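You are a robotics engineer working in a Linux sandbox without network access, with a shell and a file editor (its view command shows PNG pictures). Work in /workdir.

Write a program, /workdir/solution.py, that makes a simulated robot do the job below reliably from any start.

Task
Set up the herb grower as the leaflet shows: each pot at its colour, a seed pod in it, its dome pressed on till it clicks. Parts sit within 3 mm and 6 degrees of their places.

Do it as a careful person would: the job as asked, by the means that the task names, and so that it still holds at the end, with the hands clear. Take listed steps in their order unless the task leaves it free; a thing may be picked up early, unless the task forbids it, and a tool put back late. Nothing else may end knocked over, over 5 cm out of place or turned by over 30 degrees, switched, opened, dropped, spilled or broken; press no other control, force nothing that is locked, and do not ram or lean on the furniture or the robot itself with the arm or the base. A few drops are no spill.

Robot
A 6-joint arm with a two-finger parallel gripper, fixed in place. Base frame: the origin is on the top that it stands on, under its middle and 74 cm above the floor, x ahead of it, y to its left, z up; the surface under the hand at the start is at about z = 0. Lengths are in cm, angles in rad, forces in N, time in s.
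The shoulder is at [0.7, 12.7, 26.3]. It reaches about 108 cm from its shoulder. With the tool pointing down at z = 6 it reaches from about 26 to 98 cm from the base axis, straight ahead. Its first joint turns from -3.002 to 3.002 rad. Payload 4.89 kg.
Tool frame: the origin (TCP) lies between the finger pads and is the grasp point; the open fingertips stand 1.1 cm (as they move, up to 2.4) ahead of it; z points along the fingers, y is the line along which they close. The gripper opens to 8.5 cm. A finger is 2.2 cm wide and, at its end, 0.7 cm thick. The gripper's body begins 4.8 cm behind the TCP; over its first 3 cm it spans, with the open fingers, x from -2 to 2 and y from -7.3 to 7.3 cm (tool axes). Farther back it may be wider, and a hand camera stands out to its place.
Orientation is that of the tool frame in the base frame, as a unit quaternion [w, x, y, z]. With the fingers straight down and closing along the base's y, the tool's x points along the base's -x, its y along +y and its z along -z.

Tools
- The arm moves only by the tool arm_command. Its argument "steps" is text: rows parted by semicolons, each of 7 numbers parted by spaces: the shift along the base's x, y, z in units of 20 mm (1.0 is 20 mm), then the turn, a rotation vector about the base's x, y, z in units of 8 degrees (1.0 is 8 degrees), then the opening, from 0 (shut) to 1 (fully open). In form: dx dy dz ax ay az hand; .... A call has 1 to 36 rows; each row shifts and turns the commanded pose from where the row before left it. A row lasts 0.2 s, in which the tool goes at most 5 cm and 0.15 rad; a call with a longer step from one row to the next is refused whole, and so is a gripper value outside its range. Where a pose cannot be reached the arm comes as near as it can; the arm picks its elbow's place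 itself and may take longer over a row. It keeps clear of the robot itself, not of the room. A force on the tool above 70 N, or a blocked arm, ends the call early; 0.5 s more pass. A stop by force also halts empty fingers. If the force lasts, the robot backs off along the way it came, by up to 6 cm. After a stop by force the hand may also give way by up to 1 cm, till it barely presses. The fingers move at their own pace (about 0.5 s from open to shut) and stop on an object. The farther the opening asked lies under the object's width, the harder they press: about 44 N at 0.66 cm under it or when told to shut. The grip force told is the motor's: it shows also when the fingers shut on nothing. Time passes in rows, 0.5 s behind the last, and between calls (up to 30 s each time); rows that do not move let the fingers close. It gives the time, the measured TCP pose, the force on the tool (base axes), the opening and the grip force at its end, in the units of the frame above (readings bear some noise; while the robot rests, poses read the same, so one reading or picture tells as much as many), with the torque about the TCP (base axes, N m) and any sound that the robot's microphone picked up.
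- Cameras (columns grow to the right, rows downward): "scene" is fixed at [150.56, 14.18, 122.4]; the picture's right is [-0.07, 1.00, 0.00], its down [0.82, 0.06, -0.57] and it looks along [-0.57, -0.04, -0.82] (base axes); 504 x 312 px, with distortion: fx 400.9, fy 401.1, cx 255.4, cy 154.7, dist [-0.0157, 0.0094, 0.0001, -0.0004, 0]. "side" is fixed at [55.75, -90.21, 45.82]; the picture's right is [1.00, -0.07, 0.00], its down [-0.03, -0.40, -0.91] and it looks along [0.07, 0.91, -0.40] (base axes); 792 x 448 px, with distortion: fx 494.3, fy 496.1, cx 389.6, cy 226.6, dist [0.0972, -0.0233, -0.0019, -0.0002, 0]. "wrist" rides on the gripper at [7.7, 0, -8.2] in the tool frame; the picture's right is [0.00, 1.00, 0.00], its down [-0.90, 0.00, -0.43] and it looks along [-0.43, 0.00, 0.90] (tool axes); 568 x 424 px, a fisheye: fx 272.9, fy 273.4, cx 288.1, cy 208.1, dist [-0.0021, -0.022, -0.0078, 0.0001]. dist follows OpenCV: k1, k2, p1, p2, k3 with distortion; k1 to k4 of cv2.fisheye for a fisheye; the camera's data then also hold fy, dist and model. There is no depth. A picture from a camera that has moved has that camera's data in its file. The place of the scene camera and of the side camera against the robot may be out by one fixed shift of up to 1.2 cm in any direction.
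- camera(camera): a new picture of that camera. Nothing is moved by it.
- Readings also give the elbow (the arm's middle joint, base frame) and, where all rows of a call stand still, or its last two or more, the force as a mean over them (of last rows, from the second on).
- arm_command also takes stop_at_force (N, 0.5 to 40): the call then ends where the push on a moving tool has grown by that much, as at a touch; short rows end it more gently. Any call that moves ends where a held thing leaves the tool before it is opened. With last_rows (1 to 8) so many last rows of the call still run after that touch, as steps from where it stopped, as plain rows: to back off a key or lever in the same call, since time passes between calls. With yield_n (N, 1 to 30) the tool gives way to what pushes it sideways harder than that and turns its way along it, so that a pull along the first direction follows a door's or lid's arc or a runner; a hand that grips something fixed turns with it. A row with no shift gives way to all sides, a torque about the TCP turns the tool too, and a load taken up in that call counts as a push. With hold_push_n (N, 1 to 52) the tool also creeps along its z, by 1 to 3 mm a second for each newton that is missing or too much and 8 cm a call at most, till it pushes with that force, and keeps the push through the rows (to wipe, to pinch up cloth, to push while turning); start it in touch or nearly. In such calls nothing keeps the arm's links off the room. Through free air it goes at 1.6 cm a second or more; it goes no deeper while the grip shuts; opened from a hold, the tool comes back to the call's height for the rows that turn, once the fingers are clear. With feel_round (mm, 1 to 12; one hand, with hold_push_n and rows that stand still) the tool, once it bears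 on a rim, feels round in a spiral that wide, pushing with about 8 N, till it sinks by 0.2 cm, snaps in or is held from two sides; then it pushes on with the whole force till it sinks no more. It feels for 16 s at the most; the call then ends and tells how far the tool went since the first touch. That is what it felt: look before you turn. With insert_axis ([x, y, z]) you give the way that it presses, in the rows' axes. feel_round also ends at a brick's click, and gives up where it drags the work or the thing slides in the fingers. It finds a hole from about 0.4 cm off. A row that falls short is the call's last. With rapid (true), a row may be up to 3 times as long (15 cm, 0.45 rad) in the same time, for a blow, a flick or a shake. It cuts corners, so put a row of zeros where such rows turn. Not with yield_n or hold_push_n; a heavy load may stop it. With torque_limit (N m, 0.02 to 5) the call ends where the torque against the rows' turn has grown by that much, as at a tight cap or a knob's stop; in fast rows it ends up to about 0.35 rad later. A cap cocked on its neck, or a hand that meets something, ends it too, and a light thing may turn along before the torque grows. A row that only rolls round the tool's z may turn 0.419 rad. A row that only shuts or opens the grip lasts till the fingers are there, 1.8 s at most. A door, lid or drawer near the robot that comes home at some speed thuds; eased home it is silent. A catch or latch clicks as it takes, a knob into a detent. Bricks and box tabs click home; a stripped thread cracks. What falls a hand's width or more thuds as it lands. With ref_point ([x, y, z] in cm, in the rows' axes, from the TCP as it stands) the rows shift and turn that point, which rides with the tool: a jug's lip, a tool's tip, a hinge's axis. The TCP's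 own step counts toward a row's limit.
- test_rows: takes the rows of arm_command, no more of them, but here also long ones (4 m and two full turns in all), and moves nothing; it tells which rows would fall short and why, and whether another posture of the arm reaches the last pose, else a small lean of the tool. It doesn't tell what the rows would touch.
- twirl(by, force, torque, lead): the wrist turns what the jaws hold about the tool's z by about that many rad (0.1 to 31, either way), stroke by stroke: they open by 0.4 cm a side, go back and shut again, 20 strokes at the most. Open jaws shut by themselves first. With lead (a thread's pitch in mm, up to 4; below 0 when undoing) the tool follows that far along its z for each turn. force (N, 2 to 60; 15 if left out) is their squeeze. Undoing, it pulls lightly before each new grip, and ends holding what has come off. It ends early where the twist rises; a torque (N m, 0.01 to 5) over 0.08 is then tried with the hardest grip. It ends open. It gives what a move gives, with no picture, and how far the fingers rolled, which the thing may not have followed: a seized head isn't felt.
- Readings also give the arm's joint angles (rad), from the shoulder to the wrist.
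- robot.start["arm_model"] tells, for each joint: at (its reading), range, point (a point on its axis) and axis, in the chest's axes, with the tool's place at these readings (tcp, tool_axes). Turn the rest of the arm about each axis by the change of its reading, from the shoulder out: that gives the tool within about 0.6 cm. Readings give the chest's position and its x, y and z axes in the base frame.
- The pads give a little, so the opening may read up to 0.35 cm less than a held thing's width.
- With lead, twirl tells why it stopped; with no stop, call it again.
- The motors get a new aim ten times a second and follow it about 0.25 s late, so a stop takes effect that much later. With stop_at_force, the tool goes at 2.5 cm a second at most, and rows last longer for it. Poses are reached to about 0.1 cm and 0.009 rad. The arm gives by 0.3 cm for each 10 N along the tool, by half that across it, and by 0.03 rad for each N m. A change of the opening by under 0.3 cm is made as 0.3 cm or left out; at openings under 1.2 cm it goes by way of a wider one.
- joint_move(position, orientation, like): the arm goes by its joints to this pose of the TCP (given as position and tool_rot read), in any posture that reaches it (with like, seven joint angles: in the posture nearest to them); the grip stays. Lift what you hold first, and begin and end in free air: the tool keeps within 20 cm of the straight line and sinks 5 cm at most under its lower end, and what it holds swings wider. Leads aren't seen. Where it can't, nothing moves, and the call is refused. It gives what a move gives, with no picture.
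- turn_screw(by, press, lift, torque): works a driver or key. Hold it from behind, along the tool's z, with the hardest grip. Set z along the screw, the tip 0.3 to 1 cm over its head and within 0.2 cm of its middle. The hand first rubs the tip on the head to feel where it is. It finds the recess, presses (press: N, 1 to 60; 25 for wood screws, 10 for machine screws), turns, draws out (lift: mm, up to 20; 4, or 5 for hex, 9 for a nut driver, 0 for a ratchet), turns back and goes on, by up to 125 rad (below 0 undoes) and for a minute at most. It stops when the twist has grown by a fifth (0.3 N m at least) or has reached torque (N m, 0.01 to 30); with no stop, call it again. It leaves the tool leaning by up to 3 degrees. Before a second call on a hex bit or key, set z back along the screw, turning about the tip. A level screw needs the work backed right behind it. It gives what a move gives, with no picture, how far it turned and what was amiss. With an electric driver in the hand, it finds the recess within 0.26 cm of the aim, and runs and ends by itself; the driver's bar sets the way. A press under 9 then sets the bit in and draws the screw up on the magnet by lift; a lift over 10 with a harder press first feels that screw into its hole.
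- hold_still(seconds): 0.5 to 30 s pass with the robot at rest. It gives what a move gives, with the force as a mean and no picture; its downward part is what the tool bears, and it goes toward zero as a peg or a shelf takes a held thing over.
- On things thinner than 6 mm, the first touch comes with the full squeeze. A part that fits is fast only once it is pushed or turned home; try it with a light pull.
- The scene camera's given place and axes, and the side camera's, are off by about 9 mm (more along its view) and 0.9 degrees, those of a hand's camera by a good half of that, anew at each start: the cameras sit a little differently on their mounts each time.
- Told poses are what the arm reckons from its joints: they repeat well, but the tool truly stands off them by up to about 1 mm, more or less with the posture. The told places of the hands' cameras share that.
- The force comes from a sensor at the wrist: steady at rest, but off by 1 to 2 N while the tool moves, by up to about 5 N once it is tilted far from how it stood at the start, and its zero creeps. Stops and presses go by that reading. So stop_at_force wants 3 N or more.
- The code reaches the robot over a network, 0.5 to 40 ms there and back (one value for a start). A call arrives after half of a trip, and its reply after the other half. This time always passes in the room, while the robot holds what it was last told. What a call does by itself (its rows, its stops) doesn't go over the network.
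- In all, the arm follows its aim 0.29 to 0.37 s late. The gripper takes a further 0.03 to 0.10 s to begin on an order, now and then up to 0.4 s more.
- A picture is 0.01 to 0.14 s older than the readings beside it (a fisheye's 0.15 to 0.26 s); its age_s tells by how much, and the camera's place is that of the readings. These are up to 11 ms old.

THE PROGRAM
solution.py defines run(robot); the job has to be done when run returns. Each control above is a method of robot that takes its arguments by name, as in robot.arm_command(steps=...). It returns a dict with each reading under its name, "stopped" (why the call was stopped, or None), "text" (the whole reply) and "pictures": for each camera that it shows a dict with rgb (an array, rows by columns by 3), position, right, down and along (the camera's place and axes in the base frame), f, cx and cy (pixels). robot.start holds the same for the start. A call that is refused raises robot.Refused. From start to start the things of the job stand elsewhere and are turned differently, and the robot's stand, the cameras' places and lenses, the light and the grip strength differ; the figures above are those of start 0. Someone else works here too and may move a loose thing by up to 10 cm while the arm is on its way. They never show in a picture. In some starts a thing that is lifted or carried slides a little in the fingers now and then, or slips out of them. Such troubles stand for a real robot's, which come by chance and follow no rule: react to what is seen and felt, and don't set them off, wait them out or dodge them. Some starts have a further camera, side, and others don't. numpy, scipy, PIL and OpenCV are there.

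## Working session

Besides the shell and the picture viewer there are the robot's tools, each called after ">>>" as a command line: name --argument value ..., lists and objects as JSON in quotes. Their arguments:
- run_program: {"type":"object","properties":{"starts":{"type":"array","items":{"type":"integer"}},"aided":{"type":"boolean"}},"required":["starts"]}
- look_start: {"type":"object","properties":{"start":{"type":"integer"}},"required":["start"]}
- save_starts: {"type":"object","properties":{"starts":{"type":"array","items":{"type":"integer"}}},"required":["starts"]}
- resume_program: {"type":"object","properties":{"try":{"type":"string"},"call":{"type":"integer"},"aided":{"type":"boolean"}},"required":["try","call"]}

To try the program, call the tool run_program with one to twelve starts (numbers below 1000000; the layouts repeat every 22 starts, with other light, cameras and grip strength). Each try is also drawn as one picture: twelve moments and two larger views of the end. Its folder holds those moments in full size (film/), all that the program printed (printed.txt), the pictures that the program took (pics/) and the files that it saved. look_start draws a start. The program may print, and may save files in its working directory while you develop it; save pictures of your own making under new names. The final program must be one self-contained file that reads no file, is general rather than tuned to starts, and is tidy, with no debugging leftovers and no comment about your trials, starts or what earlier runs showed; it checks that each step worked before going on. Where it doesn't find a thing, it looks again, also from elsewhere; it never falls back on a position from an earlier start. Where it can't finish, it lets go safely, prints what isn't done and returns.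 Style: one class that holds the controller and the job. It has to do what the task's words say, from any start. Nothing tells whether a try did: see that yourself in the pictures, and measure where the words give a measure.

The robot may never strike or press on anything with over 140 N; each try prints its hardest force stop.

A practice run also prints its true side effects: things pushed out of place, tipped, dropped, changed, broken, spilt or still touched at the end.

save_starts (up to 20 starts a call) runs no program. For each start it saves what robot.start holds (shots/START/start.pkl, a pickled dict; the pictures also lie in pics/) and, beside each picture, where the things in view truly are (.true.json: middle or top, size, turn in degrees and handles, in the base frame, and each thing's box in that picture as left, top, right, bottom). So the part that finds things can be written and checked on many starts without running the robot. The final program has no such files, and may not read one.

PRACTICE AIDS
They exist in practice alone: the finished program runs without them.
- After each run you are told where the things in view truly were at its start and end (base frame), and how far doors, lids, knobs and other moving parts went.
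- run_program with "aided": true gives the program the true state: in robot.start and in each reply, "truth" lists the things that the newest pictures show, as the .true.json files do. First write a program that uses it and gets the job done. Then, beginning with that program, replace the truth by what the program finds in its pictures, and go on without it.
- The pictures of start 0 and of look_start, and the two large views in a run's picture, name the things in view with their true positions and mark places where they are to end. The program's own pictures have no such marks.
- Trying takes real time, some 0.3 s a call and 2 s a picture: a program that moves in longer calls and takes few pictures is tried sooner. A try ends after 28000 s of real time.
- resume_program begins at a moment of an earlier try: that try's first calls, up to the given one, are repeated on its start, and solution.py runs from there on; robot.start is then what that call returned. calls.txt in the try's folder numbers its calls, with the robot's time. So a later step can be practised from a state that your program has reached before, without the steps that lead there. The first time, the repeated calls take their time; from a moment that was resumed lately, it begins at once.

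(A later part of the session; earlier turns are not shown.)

```bash
cd /workdir && cat harness.py dev.py
```

```text
# ================================================================ practice harness (not part of the final program)
_MESS, _DROP = {}, {}
_rng = np.random.default_rng(1)
def _mess(self, name, support, place, rests):
    """Lay a part of this kind down in these rests, one after the other."""
    item = self.kinds[name]
    step = Record(name=name, support=support, place=pose(place), rim=np.array(place) + item.depth * Z)
    parts = without(self.known(name), self.built)
    for r in rests:
        for attempt in range(3):
            part = parts[0] if any(parts[0] is t for t in self.things) else self.things[-1]
            spots = [centre_of(item.shape, t.pose) * (1, 1, 0) for t in self.stopovers(part, step)][:3]
            frames = [pose(rotation=turn(Z * k * np.pi / 4)) @ (item.rests[r] if r < 9 else resting(item.shape, r, 0)).pose for k in range(8)]
            T = [target(shifted(f, s - centre_of(item.shape, f) * (1, 1, 0)), _rng.random()) for f in frames for s in spots]
            plan = self.plan(part, part.pose, item.grips + item.moving_grips, T)
            _w('MESS', name, r, plan)
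            if plan and self.take(plan):
                self.lay_down(T); break
    keep = self.things[-1]
    return [p for p in without(self.known(name), self.built) if p is not keep]
_install2 = Gardener.install
def _inst2(self, name, support, place):
    if _RESUME and len(_saved) < _RESUME['k']: return _install2(self, name, support, place)
    key = name.split()[-1]
    if support is None: _saved.append(None); _w('SKIPPED', name); return None
    if _MESS.get(key):
        others = _mess(self, name, support, place, _MESS[key].pop(0))
        known = self.known
        self.known = lambda n: known(n) if _state.get('adding') else without(known(n), others)
    _state['drops'] = _DROP.get(key, 0)
    try: return _install2(self, name, support, place)
    except RuntimeError as e:
        _w('FAILED', name, str(e)); print('FAILED', name, e)
        if self.held: self.let_go()
        if key == 'deck': raise
    finally: self.__dict__.pop('known', None)
Gardener.install = _inst2
_add2 = Gardener.add
def _add(self, *a, **k):
    _state['adding'] = True
    try: return _add2(self, *a, **k)
    finally: _state['adding'] = False
Gardener.add = _add
_travel2 = Gardener.travel
def _trav(self, goal):
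    way = self.held and _state.get('drops', 0) > 0 and self.route(goal)
    if not way or len(way) < 3: return _travel2(self, goal)
    _state['drops'] -= 1
    rows = self.rows(way, 2.5); k = int(_rng.integers(1, min(len(rows), 33)))
    wide = '%.4f' % min(1, (self.gap + 0.7) / FULL_GAP)
    rows = rows[:k] + [r.rsplit(' ', 1)[0] + ' ' + wide for r in rows[k:k + 3]]
    self.read(self.robot.arm_command(steps=';'.join(rows)))
    _w('DROP', self.held.kind.name, k, 'of', len(self.rows(way, 2.5)), 'bottom', lowest(self.held.shape, self.tool @ self.held.in_hand))
    self.follow([self.tool] * 2)
    return False
Gardener.travel = _trav
_init2 = Gardener.__init__
def _init(self, robot):
    global _rng
    _rng = np.random.default_rng(int(abs(robot.start['arm_model']['point'][0][0]) * 1e4) + int(np.asarray(robot.start['pictures']['wrist']['f']) * 1e3))
    _init2(self, robot)
Gardener.__init__ = _init


# ================================================================ development logging (not part of the final program)
import functools, pickle, time, traceback, os
_log = open('log.txt', 'w')
_state = dict(pic=0, call=0, t=0, truth=[])
def _f(x):
    if isinstance(x, np.ndarray):
        if x.shape == (4, 4):
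            return '<%.2f %.2f %.2f tilt%.1f yaw%.1f>' % (*x[:3, 3], np.degrees(angle_between(x[:3, 2], Z)), np.degrees(bearing(x[:3, 0])))
        return '[' + ' '.join('%.2f' % v for v in x.ravel()[:8]) + ']'
    if isinstance(x, (float, np.floating)): return '%.2f' % x
    if isinstance(x, Record):
        d = vars(x)
        if 'kind' in d: return x.kind.name + _f(x.pose)
        if 'rgb' in d: return 'pic%s' % d.get('n')
        if 'score' in d: return 'fit%.2f%s' % (x.score, _f(x.pose))
        if 'hold' in d and 'tool' in d: return 'plan(%s c%.2f lean%.0f %s)' % (_f(x.part), x.cost, np.degrees(x.hold.lean), _f(x.tool))
        if 'name' in d: return x.name
        return 'R'
    if isinstance(x, (list, tuple)): return '(' + ','.join(_f(v) for v in x[:4]) + (',..%d' % len(x) if len(x) > 4 else '') + ')'
    return str(x)
def _w(*a):
    _log.write('%6.1f c%d ' % (_state['t'], _state['call']) + ' '.join(_f(x) for x in a) + '\n'); _log.flush()
class _Proxy:
    def __init__(self, robot): self.r = robot; self.start = robot.start; self.Refused = robot.Refused
    def __getattr__(self, name):
        def call(**k):
            _state['call'] += 1
            if _state['call'] > _state.get('limit', 1300): raise KeyError('call limit')
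            o = getattr(self.r, name)(**k)
            _state['t'] = o.get('time', _state['t'])
            if name == 'camera':
                _state['pic'] += 1; _state['truth'] = o.get('truth') or []
            elif name == 'test_rows': _w('    test', o['text'][:200].replace('\n', '|'))
            elif name != 'hold_still':
                known = ('time', 'position', 'tool_rot', 'ft_force', 'wrist_torque', 'finger_gap', 'gripper_force', 'joint angles', 'elbow', 'chest', 'truth', 'joints allow', 'mean force')
                extra = [l for l in o['text'].split('\n') if not l.startswith(known)]
                _w('    .', k.get('steps', '').count(';') + 1, {a: b for a, b in k.items() if a != 'steps'} or '', np.array(o['position']), 'F', np.array(o['ft_force']), 'gap', o['finger_gap'], o['gripper_force'], '|'.join(extra)[:300])
            return o
        return call
def _truth(part):
    key = {'base': 'herb', 'deck': 'bamboo', 'gauge': 'water', 'lamp': 'grow l', 'post': 'lamp post', 'pod': 'peat', 'dome': 'seedling'}.get(part.kind.name, part.kind.name.split()[0] + ' ')
    c = centre_of(part.kind.shape, part.pose)
    ts = [t for t in _state['truth'] if t['name'].startswith(key)]
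    if not ts: return ''
    t = min(ts, key=lambda t: np.linalg.norm(c - t['centre']))
    return 'TRUE%s y%s t%s err%s' % (t['centre'], t['yaw'], t['tilt'], _f(c - t['centre']))
def _wrap(name, before=False):
    inner = getattr(Gardener, name, None)
    if inner is None: return
    def outer(self, *a, **k):
        if before: _w('>>', name, *a)
        r = inner(self, *a, **k)
        extra = _truth(a[0]) if name in ('track', 'seated') else _truth(self.held) + ' in_hand' + _f(self.held.in_hand) if name == 'track_held' and self.held else ''
        _w('  ', name, *(() if before else a[:2]), '->', r, extra)
        return r
    setattr(Gardener, name, outer)
for _n in ('take', 'install', 'search', 'press', 'insert', 'lay_down', 'find_base', 'lose', 'let_go'): _wrap(_n, True)
for _n in ('add', 'track', 'track_held', 'seated', 'read_labels', 'travel'): _wrap(_n)
_picture = Gardener.picture
_shots = []
def _pic(self):
    v = _picture(self); v.n = _state['pic']
    _shots.append(dict(n=v.n, told=v.told, tool=v.tool, gap=v.gap, focal=v.focal, centre=v.centre, dist=v.dist, mount=self.mount, truth=_state['truth'], call=_state['call'],
                       things=[(t.kind.name, t.pose) for t in self.things], held=self.held and (self.held.kind.name, self.held.in_hand)))
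    pickle.dump(_shots, open('shots.pkl', 'wb'))
    return v
Gardener.picture = _pic
Gardener.note = lambda self, *a: _w('  note', *a)
_install = Gardener.install
_saved = []
_RESUME = None
def _inst(self, name, support, place):
    k = len(_saved)
    if _RESUME and k < _RESUME['k']:
        _saved.append(None); return self.built[k + 1]
    _saved.append(dict(k=k, name=name, call=_state['call'], mount=self.mount, table=self.table, outline=self.outline, opening=self.opening,
                       things=[(t.kind.name, t.pose, t.shape is not t.kind.shape) for t in self.things],
                       built=[[t is b for t in self.things].index(True) for b in self.built]))
    pickle.dump(_saved, open('steps.pkl', 'wb'))
    return _install(self, name, support, place)
Gardener.install = _inst
_run = run
def run(robot):
    try: _run(_Proxy(robot))
    except Exception: _w(traceback.format_exc()); print(traceback.format_exc()[-400:])
```

```bash
cd /workdir && cat src/a_geometry.py src/b_parts.py
```

```text
from types import SimpleNamespace as Record

import cv2
import numpy as np
from numpy.linalg import inv as inverse
from scipy.linalg import block_diag
from scipy.optimize import linear_sum_assignment
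from scipy.spatial.transform import Rotation

# ---------------------------------------------------------------- geometry (cm, rad)

X, Y, Z = np.eye(3)


def unit(v):
    v = np.asarray(v, float)
    return v / (np.linalg.norm(v, axis=-1, keepdims=True) + 1e-12)


def turn(vector):
    return cv2.Rodrigues(np.asarray(vector, float))[0]


def turn_vector(matrix):
    return Rotation.from_matrix(matrix).as_rotvec()


def pose(position=(0, 0, 0), rotation=None):
    matrix = np.eye(4)
    matrix[:3, 3] = position
    if rotation is not None:
        matrix[:3, :3] = rotation
    return matrix


def apply(frame, points):
    return np.asarray(points, float) @ frame[:3, :3].T + frame[:3, 3]


def shifted(frame, offset):
    return pose(frame[:3, 3] + offset, frame[:3, :3])


def backed(tool, length):
    return shifted(tool, -length * tool[:3, 2])


def swung(frame, pivot, vector):
    """This pose, turned about a point."""
    return pose(pivot, turn(vector)) @ pose(-pivot) @ frame


def axes(z_axis, x_hint):
    """The rotation with this z axis whose x axis lies nearest to the hint."""
    z_axis = unit(z_axis)
    x_axis = unit(x_hint - z_axis * np.dot(x_hint, z_axis))
    return np.column_stack([x_axis, np.cross(z_axis, x_axis), z_axis])


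def heading(angle):
    return np.array([np.cos(angle), np.sin(angle), 0.0])


def bearing(vector):
    return np.arctan2(vector[1], vector[0])


def angle_between(a, b):
    return np.arctan2(np.linalg.norm(np.cross(a, b)), np.dot(a, b))


def distance(a, b):
    """Shift and turn between two poses."""
    return np.linalg.norm(a[:3, 3] - b[:3, 3]), np.linalg.norm(turn_vector(a[:3, :3] @ b[:3, :3].T))


def grid(*ranges):
    return np.stack(np.meshgrid(*ranges, indexing="ij"), -1).reshape(-1, len(ranges))


# ---------------------------------------------------------------- shapes

def rectangle(half_x, half_y, x=0.0, y=0.0, radius=0.0):
    corners = np.array([(1, 1), (-1, 1), (-1, -1), (1, -1)], float)
    if not radius:
        return corners * (half_x, half_y) + (x, y)
    arcs = [corner * (half_x - radius, half_y - radius) + radius * heading((k + part) * np.pi / 2)[:2]
            for k, corner in enumerate(corners) for part in np.linspace(0, 1, 4)]
    return np.array(arcs) + (x, y)


def keyed_rectangle(half_x, half_y, cut, y=0.0):
    corners = rectangle(half_x, half_y, 0, y)
    return np.vstack([corners[0] - (0, cut), corners[0] - (cut, 0), corners[1:]])


def circle(radius, x=0.0, y=0.0, count=36):
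    angles = np.arange(count) * 2 * np.pi / count
    return np.column_stack([x + radius * np.cos(angles), y + radius * np.sin(angles)])


def plane_field(outline, holes=(), cell=0.04):
    """Signed distance to a polygon with holes, as a function of two coordinate arrays."""
    low, high = outline.min(0) - 0.5, outline.max(0) + 0.5
    mask = np.zeros(tuple(np.ceil((high - low) / cell).astype(int)[::-1] + 1), np.uint8)
    for polygon, value in [(outline, 1)] + [(hole, 0) for hole in holes]:
        cv2.fillPoly(mask, [np.round((polygon - low) / cell * 16).astype(np.int32)], value, shift=4)
    table = cell * (cv2.distanceTransform(1 - mask, cv2.DIST_L2, 5)
                    - np.maximum(cv2.distanceTransform(mask, cv2.DIST_L2, 5) - 1, 0))

    def field(u, v):
        near_u, near_v = np.clip(u, low[0], high[0]), np.clip(v, low[1], high[1])
        rows, columns = ((near_v - low[1]) / cell + 0.5).astype(int), ((near_u - low[0]) / cell + 0.5).astype(int)
        return table[rows, columns] + np.hypot(u - near_u, v - near_v)
    return field


def prism(outline, bottom, top, holes=(), cell=0.04):
    flat = plane_field(outline, holes, cell)

    def field(points):
        across = flat(points[..., 0], points[..., 1])
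        along = np.abs(points[..., 2] - (bottom + top) / 2) - (top - bottom) / 2
        return np.minimum(np.maximum(across, along), 0) + np.hypot(np.maximum(across, 0), np.maximum(along, 0))
    return field


def line(start, end, step=0.4):
    """Samples of a straight edge: rows of point and tangent."""
    start, end = np.asarray(start, float), np.asarray(end, float)
    count = max(1, int(round(np.linalg.norm(end - start) / step)))
    points = start + np.outer((np.arange(count) + 0.5) / count, end - start)
    return np.hstack([points, np.tile(unit(end - start), (count, 1))])


def loop(outline, z, step=0.4):
    return np.vstack([line((*a, z), (*b, z), step) for a, b in zip(outline, np.roll(outline, -1, 0))])


def ring(radius, z, count):
    spokes = np.column_stack([circle(1, count=count), np.zeros(count)])
    return np.hstack([spokes * radius + Z * z, np.cross(Z, spokes)])


def uprights(outline, bottom, top, step=0.4):
    return np.vstack([line((*corner, bottom), (*corner, top), step) for corner in outline])


def block_edges(outline, bottom, top, step=0.4):
    return [loop(outline, bottom, step), loop(outline, top, step), uprights(outline, bottom, top, step)]


def solid(fields, edges, **more):
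    """A shape made of prisms, with the edges that it shows."""
    edges = np.vstack(edges)
    return Record(field=lambda points: np.minimum.reduce([field(points) for field in fields]),
                  edges=lambda eye: edges, skin=edges[::3, :3], round=False,
                  reach=np.linalg.norm(edges[:, :3], axis=1).max(), **more)


def lathed(profile, marks=(), count=40, **more):
    """A shape turned about z from a profile of (radius, height); marks are rings painted on it."""
    profile = np.array(profile, float)
    flat = plane_field(np.vstack([profile, profile[::-1] * (-1, 1)]), cell=0.02)
    along = unit(np.diff(profile, axis=0))
    normals = np.column_stack([along[:, 1], -along[:, 0]])
    sharp = np.sum(along[1:] * along[:-1], axis=1) < 0.8
    spokes, rings = ring(1, 0, count)[:, :3], [ring(*joint, count) for joint in profile[1:-1]]

    def edges(eye):
        facing = (normals[:, :1] * (spokes @ eye - profile[:-1, :1]) + normals[:, 1:] * (eye[2] - profile[:-1, 1:])) > 0
        found = [ring(*mark, count // 2) for mark in marks]
        for k, joint in enumerate(rings):
            found.append(joint[(facing[k] | facing[k + 1]) if sharp[k] else (facing[k] != facing[k + 1])])
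        for (r0, z0), (r1, z1), normal in zip(profile[:-1], profile[1:], normals):
            if normal[0] > 0.05:
                cosine = (r0 - normal[1] / normal[0] * (eye[2] - z0)) / (np.hypot(*eye[:2]) + 1e-9)
                for side in (-1, 1) if abs(cosine) < 1 else ():
                    spoke = heading(bearing(eye) + side * np.arccos(cosine))
                    found.append(line(spoke * r0 + Z * z0, spoke * r1 + Z * z1, 0.25))
        return np.vstack(found)

    skin = np.vstack([joint[::3, :3] for joint in rings])
    return Record(field=lambda points: flat(np.hypot(points[..., 0], points[..., 1]), points[..., 2]),
                  edges=edges, skin=skin, round=True, reach=np.linalg.norm(skin, axis=1).max(), **more)


def excerpt(shape, point, radius):
    """A shape with only those of its edges that lie near a point."""
    def edges(eye):
        every = shape.edges(eye)
        return every[np.linalg.norm(every[:, :3] - point, axis=1) < radius]
    return Record(**{**vars(shape), "edges": edges})


def centre_of(shape, frame):
    return apply(frame, (shape.skin.min(0) + shape.skin.max(0)) / 2)


def lowest(shape, frame):
    return apply(frame, shape.skin)[:, 2].min()



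# ---------------------------------------------------------------- the hand

FULL_GAP = 8.5


def fingertip(gap):
    """How far the fingertips stand ahead of the TCP at this opening."""
    return np.sqrt(5.7 ** 2 - (gap / 2 - 0.5) ** 2) - 3.25


def hand_balls(gap):
    """Balls (centre, radius) that cover the hand and its camera, in the tool's axes."""
    half, tip = gap / 2, fingertip(gap)
    finger = [(x, half + 0.35, tip - back, 0.35) for x in (-0.8, 0, 0.8) for back in (0.3, 1, 1.8, 2.6, 3.4)]
    finger += [(x, half + 0.85, tip - back, 0.5) for x in (-0.35, 0.35) for back in (1.3, 2.2, 3.1)]
    finger += [(x, half + out, tip - back, 1.1) for x in (-0.8, 0.8) for out, back in ((1.2, 4.7), (2.1, 5.6))]
    finger += [(x, y, -6.3, 1.4) for x in (-0.6, 0.6) for y in (1, 2.8, 4.2 + 0.2 * gap)]
    body = [(0, 0, -11, 3.9), (0, 0, -14.5, 3.9), (0, 0, -19, 4.3), (0, 0, -24, 5.5), (-4.3, 0, -9, 1.8)]
    camera = [(8.5, -1.5, -10, 2.6), (8.5, 1.5, -10, 2.6), (5, 0, -12, 2.2)]
    return np.vstack([finger, np.array(finger) * (1, -1, 1, 1), body, camera])


def stand_shape():
    """The plate and the column that the arm is mounted on."""
    plate = rectangle(25, 17, -10, -4)
    return solid([prism(plate, 0, 10.6, cell=0.2), prism(circle(8.5, 6), 0, 34, cell=0.2)], block_edges(plate, 0, 10.6, 2))


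# ---------------------------------------------------------------- the kit and what else stands on the table

DECK_HOLES = [(-10.5 + 6 * k, 0.8) for k in range(4)]
GAUGE_HOLE = (12.2, -0.8)
LABEL_ROW = -2.9
SOCKET, SOCKET_DEPTH = (0.0, 4.6), 3.5
LAMP_CAP, CAP_DEPTH = (0.0, 3.1), 3.0
POST_LENGTH, DOME_HEIGHT = 20.0, 3.4
MAT_TOP, RAIL_TOP = 0.8, 1.6
FLOORS = (0.0, MAT_TOP, RAIL_TOP)


def base_shape():
    wall, socket = rectangle(15, 6.5, radius=0.8), rectangle(0.83, 0.83, *SOCKET)
    recess, tank = keyed_rectangle(14.2, 4.2, 1.6, -1.5), rectangle(13.7, 3.7, 0, -1.5)
    return solid([prism(wall, 0, 1), prism(wall, 0, 6.2, [tank, socket]), prism(wall, 0, 7, [recess, socket])],
                 [loop(wall, 7), loop(wall, 0), loop(recess, 7), loop(recess, 6.2), loop(tank, 6.2), loop(tank, 1),
                  loop(socket, 7, 0.2)])


def deck_shape():
    board = keyed_rectangle(14.1, 4.1, 1.55)
    holes = [circle(2.0, *centre) for centre in DECK_HOLES] + [circle(0.75, *GAUGE_HOLE, count=16)]
    labels = [rectangle(2.4, 0.9, x, LABEL_ROW) for x, _ in DECK_HOLES]
    return solid([prism(board, 0, 0.8, holes)], [loop(board, 0)] + [loop(part, 0.8) for part in [board] + holes + labels])


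def lamp_shape():
    bar, cap = rectangle(12.47, 2.17, 0, -2.2, 0.4), rectangle(1.38, 1.38, *LAMP_CAP)
    neck = [line((side * 1.05, 0, 1.4), (side * 1.05, 1.6, 1.4)) for side in (-1, 1)]
    return solid([prism(bar, 0.25, 1.2), prism(bar * (0.98, 0.9) - (0, 0.22), 0, 1.4), prism(cap, 0, 3.6),
                  prism(rectangle(1.05, 2, 0, 1), 0.1, 1.4)],
                 [loop(bar, 1.2), loop(bar, 0.25)] + block_edges(cap, 0, 3.6, 0.2) + neck)


def post_shape():
    section = rectangle(0.8, 0.8)
    return solid([prism(section, 0, POST_LENGTH)],
                 [loop(section, 0, 0.15), loop(section, POST_LENGTH, 0.15), uprights(section, 0, POST_LENGTH)])


def dome_shape():
    """The dome is clear: of all its edges only the shoulder and the rim show."""
    shape = lathed([(0, 0), (2.43, 0), (2.43, 0.15), (2.3, 0.3), (2.22, 2.25), (2.14, 2.8), (1.2, 3.2),
                    (0.3, DOME_HEIGHT), (0, DOME_HEIGHT)])
    edges = np.vstack([ring(2.14, 2.8, 40), ring(2.43, 0.1, 40), ring(2.07, 0, 40)])
    shape.edges = lambda eye: edges
    return shape


def leaflet_shape():
    wedge = prism(np.array([(0, 0), (18.7, 0), (14.5, 27), (0, 0.5)]), -21, 21, cell=0.1)
    corners = np.array([(-21, 0, 0.5), (21, 0, 0.5), (21, 14.5, 27), (-21, 14.5, 27)])
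    panel = [line(a, b, 0.8) for a, b in zip(corners, np.roll(corners, -1, 0))]
    return solid([lambda points: wedge(points[..., [1, 2, 0]])],
                 panel + [line((x, 0, 0.3), (x, 18.7, 0.3), 0.8) for x in (-21, 21)])


def resting(shape, tilt, level, period=2 * np.pi, floors=(0.4,)):
    """A way to lie on the table: it is looked for by its edges at this level above any of the floors."""
    rotation = turn(Y * np.radians(tilt))
    frame = pose(-Z * (shape.skin @ rotation[2]).min(), rotation)
    return Record(shape=shape, pose=frame, level=level, period=period, floors=floors)


def grip(height, lean, width, slack, squeeze, bite=0.0, corner=0.0, at=(0, 0), turned=0.0, drop=0.0, rolls=(0,),
         cost=0.0):
    """A way to hold a thing, from its top and leaning by so many degrees about the line of closing.

    The point at this height lies bite behind the fingertips, and corner tells how far towards the pads' lower corner.
    The thing is let go drop above its seat. The closing fingers may roll it by any of rolls."""
    lean = np.radians(lean)
    rotation = turn(Z * turned) @ turn(Y * lean) @ np.diag([-1.0, 1, -1])
    pad = (-1.1 * corner * np.sign(lean), 0, fingertip(width) - bite)
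    rise = 0 if bite else 1.1 * (1 - corner) * abs(np.sin(lean))
    return Record(pose=pose((*at, height + rise) - rotation @ pad, rotation), width=width, shut=width - squeeze,
                  opening=min(width + slack, FULL_GAP), drop=drop, rolls=rolls, cost=cost, lean=lean)


def spins(count):
    return [pose(rotation=turn(Z * 2 * np.pi * k / count)) for k in range(count)]


def both_ways(*leans):
    return sorted({side * lean for lean in leans for side in (-1, 1)})


def kind(name, shape, tint, tolerance, rests, count=1, depth=0.0, grips=(), moving_grips=(), margin=0.0, twins=1):
    """A kind of thing on the table.

    Tint is its colour against the table's: logarithms of red and blue over green, and of the brightness. Depth is how
    far it goes in from the rim of its seat. Moving grips serve only to lay it down elsewhere. It looks the same in so
    many twin poses about its z."""
    return Record(name=name, shape=shape, tint=np.array(tint), tolerance=np.array(tolerance), rests=rests, count=count,
                  depth=depth, grips=list(grips), moving_grips=list(moving_grips), margin=margin,
                  twins=spins(24 if shape.round else twins))


def pot_kind(colour, tint):
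    shape = lathed([(0, 0), (1.517, 0), (1.965, 3.58), (2.45, 3.58), (2.45, 3.86), (2.03, 3.86), (2.03, 5.2), (0, 5.2)],
                   marks=[(1.78, 5.2)])
    grips = [grip(4.0, lean, 4.06, 2.0, 0.35, corner=min(1, abs(lean) / 35), drop=0.4) for lean in both_ways(0, 15, 30, 40, 50)]
    moving = [grip(1.8, lean, 3.7, 2.0, 0.4, bite=0.4) for lean in both_ways(75, 100, 125, 140)]
    return kind(colour + " pot", shape, tint, (0.2, 0.25, 0.9),
                [resting(shape, 0, 4.8, 0), resting(shape, 75.4, 2.2), resting(shape, 180, 5.2, 0)], 1, 3.58, grips, moving)


def pod_kind():
    shape = lathed([(0, 0), (1.165, 0), (1.66, 5.4), (0, 5.4)], marks=[(0.37, 5.4)])
    grips = [grip(3.9, lean, 3.25, 2.0, 0.35, corner=min(1, abs(lean) / 35), drop=1.3) for lean in both_ways(0, 15, 30)]
    grips += [grip(3.0, lean, 3.25, 2.0, 0.35, corner=0.1, drop=2.2, cost=0.5) for lean in both_ways(45, 55)]
    moving = [grip(3.0, lean, 3.05, 2.0, 0.35, bite=0.5 - abs(np.cos(np.radians(lean)))) for lean in both_ways(70, 90, 110, 135)]
    return kind("pod", shape, (0.1, -0.04, -0.5), (0.04, 0.08, 0.4),
                [resting(shape, 0, 5.4, 0), resting(shape, 84.8, 1.5), resting(shape, 180, 5.4, 0)], 4, 4.8, grips, moving)


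def dome_kind():
    shape = dome_shape()
    grips = [grip(0.9, lean, 4.52, 1.8, 0.35, corner=min(1, abs(lean) / 35)) for lean in both_ways(0, 15, 30)]
    moving = [grip(0.7, lean, 4.6, 1.8, 0.35, bite=0.3 - 1.1 * abs(np.cos(np.radians(lean))) * (abs(lean) > 150))
              for lean in both_ways(60, 90, 128, 135, 142, 160, 180)]
    return kind("dome", shape, (-0.19, 0.16, 0.32), (0.035, 0.06, 0.17),
                [resting(shape, 0, 1.2, 0), resting(shape, 180, 3.3, 0)], 4, 1.3, grips, moving)


def gauge_kind():
    head = [(0.7, 4.95), (1.1, 4.95), (1.1, 5.47), (0.7, 5.47), (0.7, 9.2), (0, 9.2)]
    shape = lathed([(0, 0), (0.7, 0)] + head, count=24)
    in_cup = lathed([(0, 0), (1.27, 0), (1.27, 1.9), (0.7, 1.9)] + head, count=24)
    grips = [grip(6.2, lean, 1.4, 2.6, 0.35, corner=min(0.7, abs(lean) / 50)) for lean in both_ways(0, 15, 30, 40, 50)]
    moving = [grip(3.3, lean, 1.4, 2.6, 0.35, bite=0.6 - abs(np.cos(np.radians(lean)))) for lean in both_ways(90, 120)]
    return kind("gauge", shape, (-0.11, 0.15, 0.2), (0.1, 0.1, 0.3),
                [resting(in_cup, 0, 5.3, 0, (MAT_TOP,)), resting(shape, 85.4, 1.0)], 1, 4.95, grips, moving)


def deck_kind():
    """The deck is held by the web between two of its holes."""
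    shape = deck_shape()
    grips = [grip(height, lean, 2.66, 2.6, 0.8, at=(x, 0.8), turned=side * np.pi / 2,
                  cost=abs(x + 1.5) / 3 + abs(lean) / 10 + 3 * height)
             for x in (-1.5, 4.5, -7.5) for side in (-1, 1) for lean in both_ways(0, 12, 24) for height in (-0.3, 0.15)]
    return kind("deck", shape, (-0.04, -0.1, 0.2), (0.1, 0.1, 0.25), [resting(shape, 0, 0.8, floors=(1.6, 0.3))], 1, 0.8,
                grips)


def post_kind():
    """The post is fitted with the hand aslant and the camera below, where it sees the foot and the socket."""
    shape = post_shape()
    grips = [grip(10, -45, 1.6, 2.0, 0.9, bite=-0.15), grip(12, -52, 1.6, 2.0, 0.9, bite=-0.1, cost=0.3)]
    moving = [grip(height, lean, 1.6, slack, 0.9, bite=bite - 1.1 * abs(np.cos(np.radians(lean))),
                   rolls=both_ways(0, 0.15, 0.3, 0.45), cost=abs(height - 10) / 12 + cost)
              for height in (1.8, 5.5, 8, 10, 14, 18.2) for lean in both_ways(55, 70, 90, 110, 120, 135)
              for bite, slack, cost in ((0.62, 2.0, 0), (0.1, 1.2, 2))]
    return kind("post", shape, (-0.12, 0.14, 0.25), (0.08, 0.1, 0.2), [resting(shape, 90, 1.4, np.pi, (1.6, 0.3))], 1,
                SOCKET_DEPTH, grips, moving, twins=4)


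def lamp_kind():
    shape = lamp_shape()
    grips = [grip(2.2, lean, 2.76, 2.0, 0.9, bite=1.3, at=LAMP_CAP, turned=side * np.pi / 2)
             for side in (-1, 1) for lean in both_ways(0, 12, 24, 36, 48)]
    return kind("lamp", shape, (-0.2, 0.2, 0.5), (0.08, 0.1, 0.2), [resting(shape, 0, 1.2, floors=(1.6, 0.3))], 1,
                CAP_DEPTH, grips)


def kit():
    """All that is looked for on the table, the large things first."""
    base, leaflet = base_shape(), leaflet_shape()
    kinds = [kind("base", base, (-0.41, 0.11, 0.1), (0.14, 0.1, 0.6), [resting(base, 0, 7, floors=(0,))]), deck_kind(),
             kind("leaflet", leaflet, (-0.15, 0.15, 0.3), (0.1, 0.1, 0.35), [resting(leaflet, 0, 0.4, floors=(0,))],
                  margin=1.0),
             lamp_kind(), post_kind(), gauge_kind(),
             pot_kind("green", (-0.66, -0.39, -0.5)), pot_kind("purple", (0.28, 0.76, -0.3)),
             pot_kind("yellow", (0.04, -0.62, -0.3)), pot_kind("red", (0.7, 0.04, -0.5)), pod_kind(), dome_kind()]
    return {item.name: item for item in kinds}
```

```bash
cd /workdir && cat src/c_camera.py src/d_finding.py
```

```text
# ---------------------------------------------------------------- pictures

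def project(view, local):
    """Pixels of points given in the camera's axes."""
    k = view.dist
    radius = np.hypot(local[..., 0], local[..., 1]) + 1e-9
    angle = np.minimum(np.arctan2(radius, local[..., 2]), 1.4)
    square = angle * angle
    scale = angle * (1 + square * (k[0] + square * (k[1] + square * (k[2] + square * k[3])))) / radius
    return local[..., :2] * scale[..., None] * view.focal + view.centre


def pixels(view, points):
    return project(view, apply(inverse(view.eye), points))


def rays(view, pixel):
    """Directions in the base frame through these pixels."""
    flat = (np.asarray(pixel, float) - view.centre) / view.focal
    bent = np.linalg.norm(flat, axis=-1, keepdims=True) + 1e-9
    angles = np.linspace(0, 1.25, 200)
    table = project(view, np.column_stack([np.sin(angles), 0 * angles, np.cos(angles)]))[:, 0]
    angle = np.interp(bent, (table - view.centre[0]) / view.focal[0], angles)
    return np.concatenate([flat / bent * np.sin(angle), np.cos(angle)], -1) @ view.eye[:3, :3].T


def sample(image, pixel):
    pixel = np.asarray(pixel, np.float32)
    flat = pixel.reshape(-1, 2)
    padded = np.zeros((len(flat) // 1024 + 1, 1024, 2), np.float32)
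    padded.reshape(-1, 2)[:len(flat)] = flat
    values = cv2.remap(image, padded, None, cv2.INTER_LINEAR)
    return values.reshape(-1, *image.shape[2:])[:len(flat)].reshape(pixel.shape[:-1] + image.shape[2:])


def free_area(view, margin):
    """The part of the picture that neither the fingers nor the rim of the lens cover."""
    height, width = view.rgb.shape[:2]
    mask = np.zeros((height, width), np.uint8)
    cv2.circle(mask, tuple(int(c) for c in view.centre), int(view.focal[0] * 1.0), 1, -1)
    half, tip = view.gap / 2, fingertip(view.gap)
    pieces = [[(1.1, half, tip), (1.1, half + 0.7, tip), (1.1, half, tip - 3.8), (1.1, half + 0.7, tip - 3.8)],
              [(0.8, half, tip - 0.8), (0.8, half + 1.3, tip - 0.8), (0.8, half, tip - 4), (0.8, half + 1.6, tip - 4)],
              [(1.9, half + 0.1, tip - 4), (1.9, half + 1.5, tip - 4), (1.9, 0.4, -7.5), (1.9, 2.5, -7.5)],
              [(1.4, half + 0.5, tip - 4.2), (1.4, half + 3.2, tip - 4.2), (1.4, 7.4, -7.5), (1.4, 2, -7.5)]]
    for piece in pieces:
        for side in (-1, 1):
            corners = np.array(piece) * (1, side, 1)
            outline = pixels(view, apply(view.tool, np.vstack([corners, corners * (-1, 1, 1)])))
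            cv2.fillConvexPoly(mask, cv2.convexHull(np.round(outline).astype(np.int32)), 0)
    mask[:1], mask[-14:], mask[:, :1], mask[:, -1:] = 0, 0, 0, 0
    return cv2.erode(mask, np.ones((2 * margin + 1, 2 * margin + 1), np.uint8)).astype(np.float32)


def told_pose(picture):
    rotation = Rotation.from_matrix(np.column_stack([picture["right"], picture["down"], picture["along"]]))
    return pose(picture["position"], rotation.as_matrix())


def make_view(picture, tool, gap, mount):
    """A picture of the hand camera with all that is needed to measure in it."""
    told = told_pose(picture)
    view = Record(rgb=np.ascontiguousarray(picture["rgb"]), told=told, eye=told @ mount, tool=tool, gap=gap,
                  focal=np.array([picture["f"], picture["fy"]]), centre=np.array([picture["cx"], picture["cy"]]),
                  dist=np.asarray(picture["dist"], float))
    view.smooth = cv2.GaussianBlur(view.rgb.astype(np.float32), (0, 0), 0.7)
    view.slopes = [cv2.Scharr(view.smooth, cv2.CV_32F, 1 - k, k) / 32 for k in range(2)]
    view.free = free_area(view, 3)
    return view


# ---------------------------------------------------------------- fitting shapes to the edges in pictures

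SIGHT_STEPS = np.array([0.12, 0.25, 0.4, 0.6, 0.85, 1.15, 1.5, 2, 2.6, 3.3, 4, 4.8, 5.6, 6.5, 7.5, 8.5, 10, 12])


def hidden_by(shape, frame, points, eye, depth):
    """Which of these points (base frame) the shape hides from the eye."""
    back = inverse(frame)
    points, eye = apply(back, points), apply(back, eye)
    sight = points[:, None] + unit(eye - points)[:, None] * SIGHT_STEPS[:, None]
    return shape.field(sight).min(1) < -depth


def visible_edges(view, shape, frame, others=()):
    """Edge samples (in the shape's axes) that this view can show."""
    eye = view.eye[:3, 3]
    edges = shape.edges(apply(inverse(frame), eye))
    edges = edges[~hidden_by(shape, frame, apply(frame, edges[:, :3]), eye, 0.025)]
    points = apply(frame, edges[:, :3])
    steep = np.abs(np.sum(unit(points - eye) * (edges[:, 3:] @ frame[:3, :3].T), 1)) > 0.97
    shown = (sample(view.free, pixels(view, points)) > 0.99) & ~steep
    for other in others:
        if np.linalg.norm(other.pose[:3, 3] - frame[:3, 3]) < other.shape.reach + shape.reach + 5:
            shown &= ~hidden_by(other.shape, other.pose, points, eye, 0.025)
    return edges[shown]


def outline_pixels(view, frame, edges):
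    """Pixels of edge samples and the edges' normals in the picture."""
    local = inverse(view.eye) @ frame
    pixel = project(view, apply(local, edges[:, :3]))
    tangent = unit(project(view, apply(local, edges[:, :3] + 0.01 * edges[:, 3:])) - pixel)
    return pixel, tangent[:, ::-1] * (1, -1)


def edge_strength(view, pixel, normal):
    """How strong an edge with this normal is at these pixels."""
    slope_x, slope_y = sample(view.slopes[0], pixel), sample(view.slopes[1], pixel)
    across = slope_x * normal[..., :1] + slope_y * normal[..., 1:]
    along = slope_y * normal[..., :1] - slope_x * normal[..., 1:]
    return np.linalg.norm(across, axis=-1), np.linalg.norm(along, axis=-1)


def find_edges(view, pixel, normal, spread):
    """For each sample the offset along its normal to the likeliest edge, and that edge's weight."""
    offsets = np.arange(-int(4 * spread + 3), int(4 * spread + 3) + 1) * 0.5
    across, along = edge_strength(view, pixel[:, None] + normal[:, None] * offsets[:, None], normal[:, None])
    before, middle, after = across[:, :-2], across[:, 1:-1], across[:, 2:]
    clear = np.maximum(middle - 1.5 * along[:, 1:-1], 0) * ((middle > before) & (middle >= after))
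    weight = clear ** 2 / (clear ** 2 + 4.0 ** 2)
    merit = weight * (clear + 1) ** 0.25 * np.exp(-0.5 * (offsets[1:-1] / (1.3 * spread)) ** 2)
    best = np.arange(len(pixel)), merit.argmax(1)
    bend = before[best] - 2 * middle[best] + after[best]
    fine = np.clip(0.25 * (before[best] - after[best]) / np.minimum(bend, -1e-6), -0.25, 0.25)
    return offsets[1:-1][best[1]] + fine, weight[best]


def best_shift(view, pixel, normal, spread):
    """The shift in the picture that lays a whole outline best on the edges there."""
    every = len(pixel) // 250 + 1
    shifts = grid(*[np.linspace(-2 * spread, 2 * spread, 21)] * 2)
    across, along = edge_strength(view, pixel[::every] + shifts[:, None], normal[::every])
    clear = np.maximum(across - along, 0)
    return shifts[np.argmax(np.mean(clear / (clear + 6), 1) * np.exp(-np.sum(shifts ** 2, 1) / (6 * spread) ** 2))]


def edge_terms(view, frame, edges, spread):
    """Offsets to the edges found, their weights, and how they change with the pose and with the camera's mount."""
    pixel, normal = outline_pixels(view, frame, edges)
    if spread > 3:
        offset, weight = normal @ best_shift(view, pixel, normal, spread), np.ones(len(pixel))
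    else:
        offset, weight = find_edges(view, pixel, normal, spread)
        weight = weight / (1 + (offset / (0.7 * spread)) ** 2) ** 2
    points = apply(frame, edges[:, :3])
    local = apply(inverse(view.eye), points)
    slope = np.column_stack([np.sum((project(view, local + 0.01 * axis) - pixel) * normal, 1) / 0.01
                             for axis in np.eye(3)])
    pull = slope @ view.eye[:3, :3].T
    by_pose = np.hstack([pull, np.cross(points - frame[:3, 3], pull)])
    by_mount = np.hstack([-slope, np.cross(slope, local)])
    return offset, weight, by_pose, by_mount


def nudged(frame, step):
    return pose(frame[:3, 3] + step[:3], turn(step[3:]) @ frame[:3, :3])


def fit(shape, guess, views, slack, spreads=(4, 2.5, 1.5, 1, 0.8), others=()):
    """Fit a shape's pose to the views; slack is how far (shift x, y, z, turn x, y, z) the guess may be off."""
    stiffness = np.diag(1 / np.square(slack)) if np.ndim(slack) == 1 else slack
    frame = guess
    for spread in spreads:
        seen = [(view, visible_edges(view, shape, frame, others)) for view in views]
        for _ in range(2):
            error = np.concatenate([frame[:3, 3] - guess[:3, 3], turn_vector(frame[:3, :3] @ guess[:3, :3].T)])
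            matrix, vector = stiffness.copy(), -stiffness @ error
            for view, edges in seen:
                if len(edges):
                    offset, weight, by_pose, _ = edge_terms(view, frame, edges, spread)
                    weighted = by_pose.T * weight / (2 * spread) ** 2
                    matrix, vector = matrix + weighted @ by_pose, vector + weighted @ offset
            frame = nudged(frame, np.linalg.solve(matrix, vector))
    return Record(pose=frame, score=agreement(shape, frame, views, others))


def best_fit(shape, guesses, views, slack, spreads=(4, 2.5, 1.5, 1, 0.8), others=()):
    """The best of the fits from several guesses, each given with the lead in score that it needs to be believed."""
    matches = [(fit(shape, guess, views, slack, spreads, others), doubt) for guess, doubt in guesses]
    return max(matches, key=lambda entry: entry[0].score - entry[1])[0]


def agreement(shape, frame, views, others=()):
    """The share of a shape's edges that the views confirm."""
    total, count = 0.0, 0
    for view in views:
        edges = visible_edges(view, shape, frame, others)
        if len(edges):
            offset, weight = find_edges(view, *outline_pixels(view, frame, edges), 0.8)
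            total, count = total + np.sum(weight * np.exp(-0.5 * (offset / 0.9) ** 2)), count + len(edges)
    return total / (count + 5)



# ---------------------------------------------------------------- finding things

CELL = 0.4
WORKSPACE = ((8, 120), (-70, 70))


def tints(colours):
    logs = np.log(np.asarray(colours, np.float32) + 8)
    return np.stack([logs[..., 0] - logs[..., 1], logs[..., 2] - logs[..., 1], logs.mean(-1)], -1)


def likeness(item, tint):
    return np.exp(-0.5 * np.sum(np.square((tint - item.tint) / item.tolerance), -1))


def table_tint(views):
    points = grid(np.arange(25, 80.0), np.arange(-25, 25.0), [0])
    seen = [(view, pixels(view, points)) for view in views]
    return np.median(np.vstack([tints(sample(view.smooth, at)[sample(view.free, at) > 0.99]) for view, at in seen]), 0)


def from_above(views, level, region, taken):
    """The views laid over each other on a level plane: each one's weight and tints, and their mean edge directions.
    Left out is what the things already taken stand on or hide."""
    xs, ys = (np.arange(*span, CELL) for span in region)
    points = grid(xs, ys, [level]).reshape(len(xs), len(ys), 3).astype(np.float32)
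    vacant, tall = np.ones(points.shape[:2], bool), []
    for other in taken:
        near = np.linalg.norm(points - other.pose[:3, 3], axis=-1) < other.shape.reach + 5
        heights = apply(other.pose, other.shape.skin)[:, 2]
        for z in np.percentile(heights, (5, 60)):
            vacant[near] &= other.shape.field(apply(inverse(other.pose), points[near] * (1, 1, 0) + z * Z)) > 0.8
        tall += [(other, heights.max())] * int(heights.max() > 15)
    layers, edges, total = [], 0, 0
    for view in views:
        at, sight = pixels(view, points), view.eye[:3, 3] - points
        length = np.linalg.norm(sight, axis=-1)
        weight = vacant * (sample(view.free, at) > 0.99) * (sight[..., 2] / length) ** 4 * np.minimum(40 / length, 1.5) ** 2
        for other, top in tall:
            rising = sight[::4, ::4] / sight[::4, ::4, 2:]
            gaps = [other.shape.field(apply(inverse(other.pose), points[::4, ::4] + rising * (z - level)))
                    for z in np.linspace(0.5, top, 10)]
            weight *= cv2.resize(np.min(gaps, 0), weight.shape[::-1]) > 2.5
        image = sample(view.smooth, at)
        along_x, along_y = (cv2.Scharr(image, cv2.CV_32F, k, 1 - k) / 32 for k in range(2))
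        doubled = np.sum((along_x + 1j * along_y) ** 2, -1)
        edges, total = edges + weight * doubled / (np.abs(doubled) + 9.0 ** 2), total + weight
        layers.append((weight, tints(image)))
    total = np.maximum(total, 0.25)
    return Record(points=points, edges=edges / total, layers=[(weight / total, tint) for weight, tint in layers])


def stencils(rest, yaw):
    """What a resting thing looks like from above: its edge directions and its area, about its middle."""
    frame = pose(rotation=turn(Z * yaw)) @ rest.pose
    edges = rest.shape.edges(apply(inverse(frame), 60 * Z))
    points, tangents = apply(frame, edges[:, :3]), edges[:, 3:] @ frame[:3, :3].T
    keep = (np.abs(points[:, 2] - rest.level) < 1.5) & (np.abs(tangents[:, 2]) < 0.5)
    middle = points[:, :2].mean(0)
    half = int(np.abs(points[:, :2] - middle).max() / CELL) + 2
    lines = np.zeros((2 * half + 1,) * 2, complex)
    cells = np.round((points[keep, :2] - middle) / CELL).astype(int) + half
    np.add.at(lines, tuple(cells.T), -(tangents[keep, 0] + 1j * tangents[keep, 1]) ** 2 / keep.sum())
    steps = np.arange(-half, half + 1) * CELL
    inside = rest.shape.field(apply(inverse(frame), grid(steps + middle[0], steps + middle[1], [0.5, rest.level - 0.3])))
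    area = (inside.reshape(*lines.shape, 2).min(-1) < 0.05).astype(float)
    return shifted(frame, -np.append(middle, 0)), lines, area / area.sum()


def guesses(item, rest, views, table, region, taken, count):
    """The likeliest poses of a thing that rests in this way, away from the things already taken."""
    found = []
    for floor in rest.floors:
        plan = from_above(views, floor + rest.level, region, taken)
        colour = sum(weight * likeness(item, tint - table) for weight, tint in plan.layers)
        maps = [np.float32(part) for part in (plan.edges.real, plan.edges.imag, colour)]
        best, frames = np.zeros(colour.shape), np.zeros(colour.shape + (4, 4))
        for yaw in np.linspace(0, rest.period, int(rest.period * rest.shape.reach / 1.1) + 1, endpoint=False):
            frame, lines, area = stencils(rest, yaw)
            real, imaginary, paint = (cv2.filter2D(part, -1, stencil, borderType=cv2.BORDER_CONSTANT)
                                      for part, stencil in zip(maps, (lines.real, lines.imag, area)))
            merit = np.maximum(real + imaginary + 0.1, 0) * (paint + 0.05)
            better = merit > best
            best[better], frames[better] = merit[better], frame
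        for cell in zip(*np.nonzero((best == cv2.dilate(best, np.ones((7, 7)))) & (best > 0.02))):
            found.append((best[cell], shifted(frames[cell], plan.points[cell] * (1, 1, 0) + floor * Z)))
    return sorted(found, key=lambda entry: -entry[0])[:count]


def thing(item, frame, shape=None, score=1.0):
    return Record(kind=item, shape=shape or item.shape, pose=frame, score=score)


def obstacle(name, shape, frame, margin):
    return thing(Record(name=name, shape=shape, margin=margin, grips=[]), frame)


def target(frame, cost=0.0, rim=None, approach=(3 * Z, 1.2 * Z, -0.6 * Z), force=4):
    """A pose to bring a part to: a seat with this rim, or a place on the table that is approached by these offsets."""
    return Record(pose=frame, cost=cost, rim=rim, approach=approach, force=force)


def tipped_targets(upright):
    """A dome cannot lie on its side, nor can the hand turn it right over so near the table. So it is stood on the edge
    of its rim and drawn back and down, which rolls it between the pads till it falls upright."""
    targets = []
    for tilt, direction in grid((1.15, 1.25, 1.4), np.arange(12) * np.pi / 6):
        ahead, pads = heading(direction), upright.pose[:3, 3] + 1.5 * Z
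        frame = swung(shifted(upright.pose, 1.1 * Z), pads, tilt * np.cross(Z, ahead))
        targets.append(target(frame, upright.cost + 8 * tilt, None, (4 * Z + 2 * ahead, Z + 2 * ahead, 0 * Z), 28))
    return targets


def without(items, unwanted):
    return [item for item in items if not any(item is other for other in unwanted)]


def best_views(views, point, count):
    """The views that show this point nearest and most squarely."""
    def worth(view):
        sight = point - view.eye[:3, 3]
        return (sample(view.free, pixels(view, point[None]))[0] > 0.99) * np.dot(unit(sight), view.eye[:3, 2]) / np.dot(sight, sight)
    return [view for view in sorted(views, key=worth, reverse=True)[:count] if worth(view) > 0]


def find(item, views, table, region, taken, count=1):
    """The best matches for a kind of thing in the views, best first; score tells how well edges and colour agree."""
    matches, found = [], []
    for rest in item.rests:
        for merit, guess in guesses(item, rest, views, table, region, taken, count + 3):
            near = best_views(views, centre_of(rest.shape, guess), 5)
            lean = 0.1 if rest.shape.round else 0.03
            match = fit(rest.shape, guess, near, (1, 1, 0.4, lean, lean, 0.15), (2.5, 1.8, 1.3, 0.9), taken)
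            score = match.score * min(1, merit / 0.25) * (1 if rest is item.rests[0] else 0.9)
            matches.append(thing(item, match.pose, rest.shape, score))
    for match in sorted(matches, key=lambda match: -match.score):
        middle = centre_of(match.shape, match.pose)
        if all(np.linalg.norm(middle - centre_of(other.shape, other.pose)) > 2.8 for other in found):
            found.append(match)
    return found


def rest_guesses(part, eye):
    """How a part may truly lie where it was seen: as seen, flat on a floor, end for end, or aslant on a mat's edge."""
    shape, middle = part.shape, centre_of(part.shape, part.pose)
    ups = [(part.pose @ twin)[:3, :3] @ rest.pose[2, :3] for rest in part.kind.rests for twin in part.kind.twins]
    flat, sight = swung(part.pose, middle, np.cross(max(ups, key=lambda up: up[2]), Z)), unit(middle - eye)
    lies = [(flat, floor, 0) for floor in FLOORS]
    if shape.round:
        lies += [(swung(flat, middle, np.pi * (X if abs(flat[2, 2]) > 0.5 else Z)), floor, 0.04) for floor in FLOORS]
        lies += [(swung(flat, middle, (0.2 + k % 2 * 0.07) * heading(k * np.pi / 12)), 0, 0.04) for k in range(24)]
    found = [(part.pose, 0.08)]
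    for frame, floor, doubt in lies:
        rise = floor - lowest(shape, frame)
        if abs(rise) < (0.75 if shape.round else 0.4):
            found.append((shifted(frame, sight * rise / sight[2]), doubt))
    return found


def heaps(views, table, taken):
    """Large coloured things that are not part of the kit, as blocks to keep clear of."""
    plan = from_above(views, 4, WORKSPACE, taken)
    gaudy = sum(weight * (np.linalg.norm((tint - table)[..., :2] - (-0.07, 0.08), axis=-1) > 0.25)
                for weight, tint in plan.layers) > 0.5
    found = []
    solid_parts = cv2.morphologyEx(np.uint8(gaudy), cv2.MORPH_OPEN, np.ones((17, 17)))
    labels = cv2.connectedComponents(np.uint8(gaudy) & cv2.dilate(solid_parts, np.ones((13, 13))))[1]
    for label in np.unique(labels[solid_parts > 0]):
        outline = cv2.convexHull(plan.points[labels == label][:, :2].copy())[:, 0]
        middle = outline.mean(0)
        shape = solid([prism(outline - middle, 0, 11, cell=0.2)], [loop(outline - middle, z, 1) for z in (0, 11)])
        found.append(obstacle("heap", shape, pose([*middle, 0]), 0.5))
    return found


def bare_spots(views, table, outline, taken):
    """Points of the table inside an outline, and for each how far it is to anything but the bare table top."""
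    plan = from_above(views, 0.4, WORKSPACE, taken)
    inside = plane_field(outline, cell=CELL)(plan.points[..., 0], plan.points[..., 1]) < 0
    wooden = sum(weight * (np.linalg.norm((tint - table)[..., :2], axis=-1) < 0.13) for weight, tint in plan.layers)
    bare = inside & (cv2.blur(wooden, (3, 3)) > 0.5)
    return plan.points * (1, 1, 0), CELL * cv2.distanceTransform(np.uint8(bare), cv2.DIST_L2, 5)


def label_tint(views, deck, x):
    """The colour of the label in front of the deck's hole at x, without its white lettering."""
    points = apply(deck.pose, grid(x + np.linspace(-2, 2, 21), LABEL_ROW + np.linspace(-0.6, 0.6, 7), [0.8]))
    seen = np.vstack([tints(sample(view.smooth, pixels(view, points))) for view in best_views(views, points.mean(0), 2)])
    return np.median(seen[seen[:, 2] <= np.median(seen[:, 2])], 0)


def calibrate(views, things, mount):
    """How the hand camera truly sits, from things that lie level and were seen from many sides."""
    for spread in (6, 5, 4, 3.1, 2, 2, 1.5, 1.5, 1, 1, 1, 0.8, 0.8):
        size = 6 + 6 * len(things)
        matrix, vector = np.diag(1 / np.square([1, 1, 1, 0.02, 0.02, 0.02] + [1, 1, 1, 0.002, 0.002, 0.1] * len(things))), np.zeros(size)
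        matrix[8, 8], vector[8] = 1e4, -1e4 * things[0].pose[2, 3]
        for k, seen in enumerate(things):
            index = np.r_[0:6, 6 + 6 * k:12 + 6 * k]
            vector[index[9:11]] = np.cross(seen.pose[:3, 2], Z)[:2] * matrix[index[9], index[9]]
            for view in views:
                edges = visible_edges(view, seen.shape, seen.pose)
                if len(edges):
                    offset, weight, by_pose, by_mount = edge_terms(view, seen.pose, edges, spread)
                    terms = np.hstack([by_mount, by_pose])
                    weighted = terms.T * weight / 4
                    matrix[np.ix_(index, index)] += weighted @ terms
                    vector[index] += weighted @ offset
        step = np.linalg.solve(matrix, vector).reshape(-1, 6)
        mount = mount @ pose(step[0, :3], turn(step[0, 3:]))
        for seen, change in zip(things, step[1:]):
            seen.pose = nudged(seen.pose, change)
        for view in views:
            view.eye = view.told @ mount
    return mount
```

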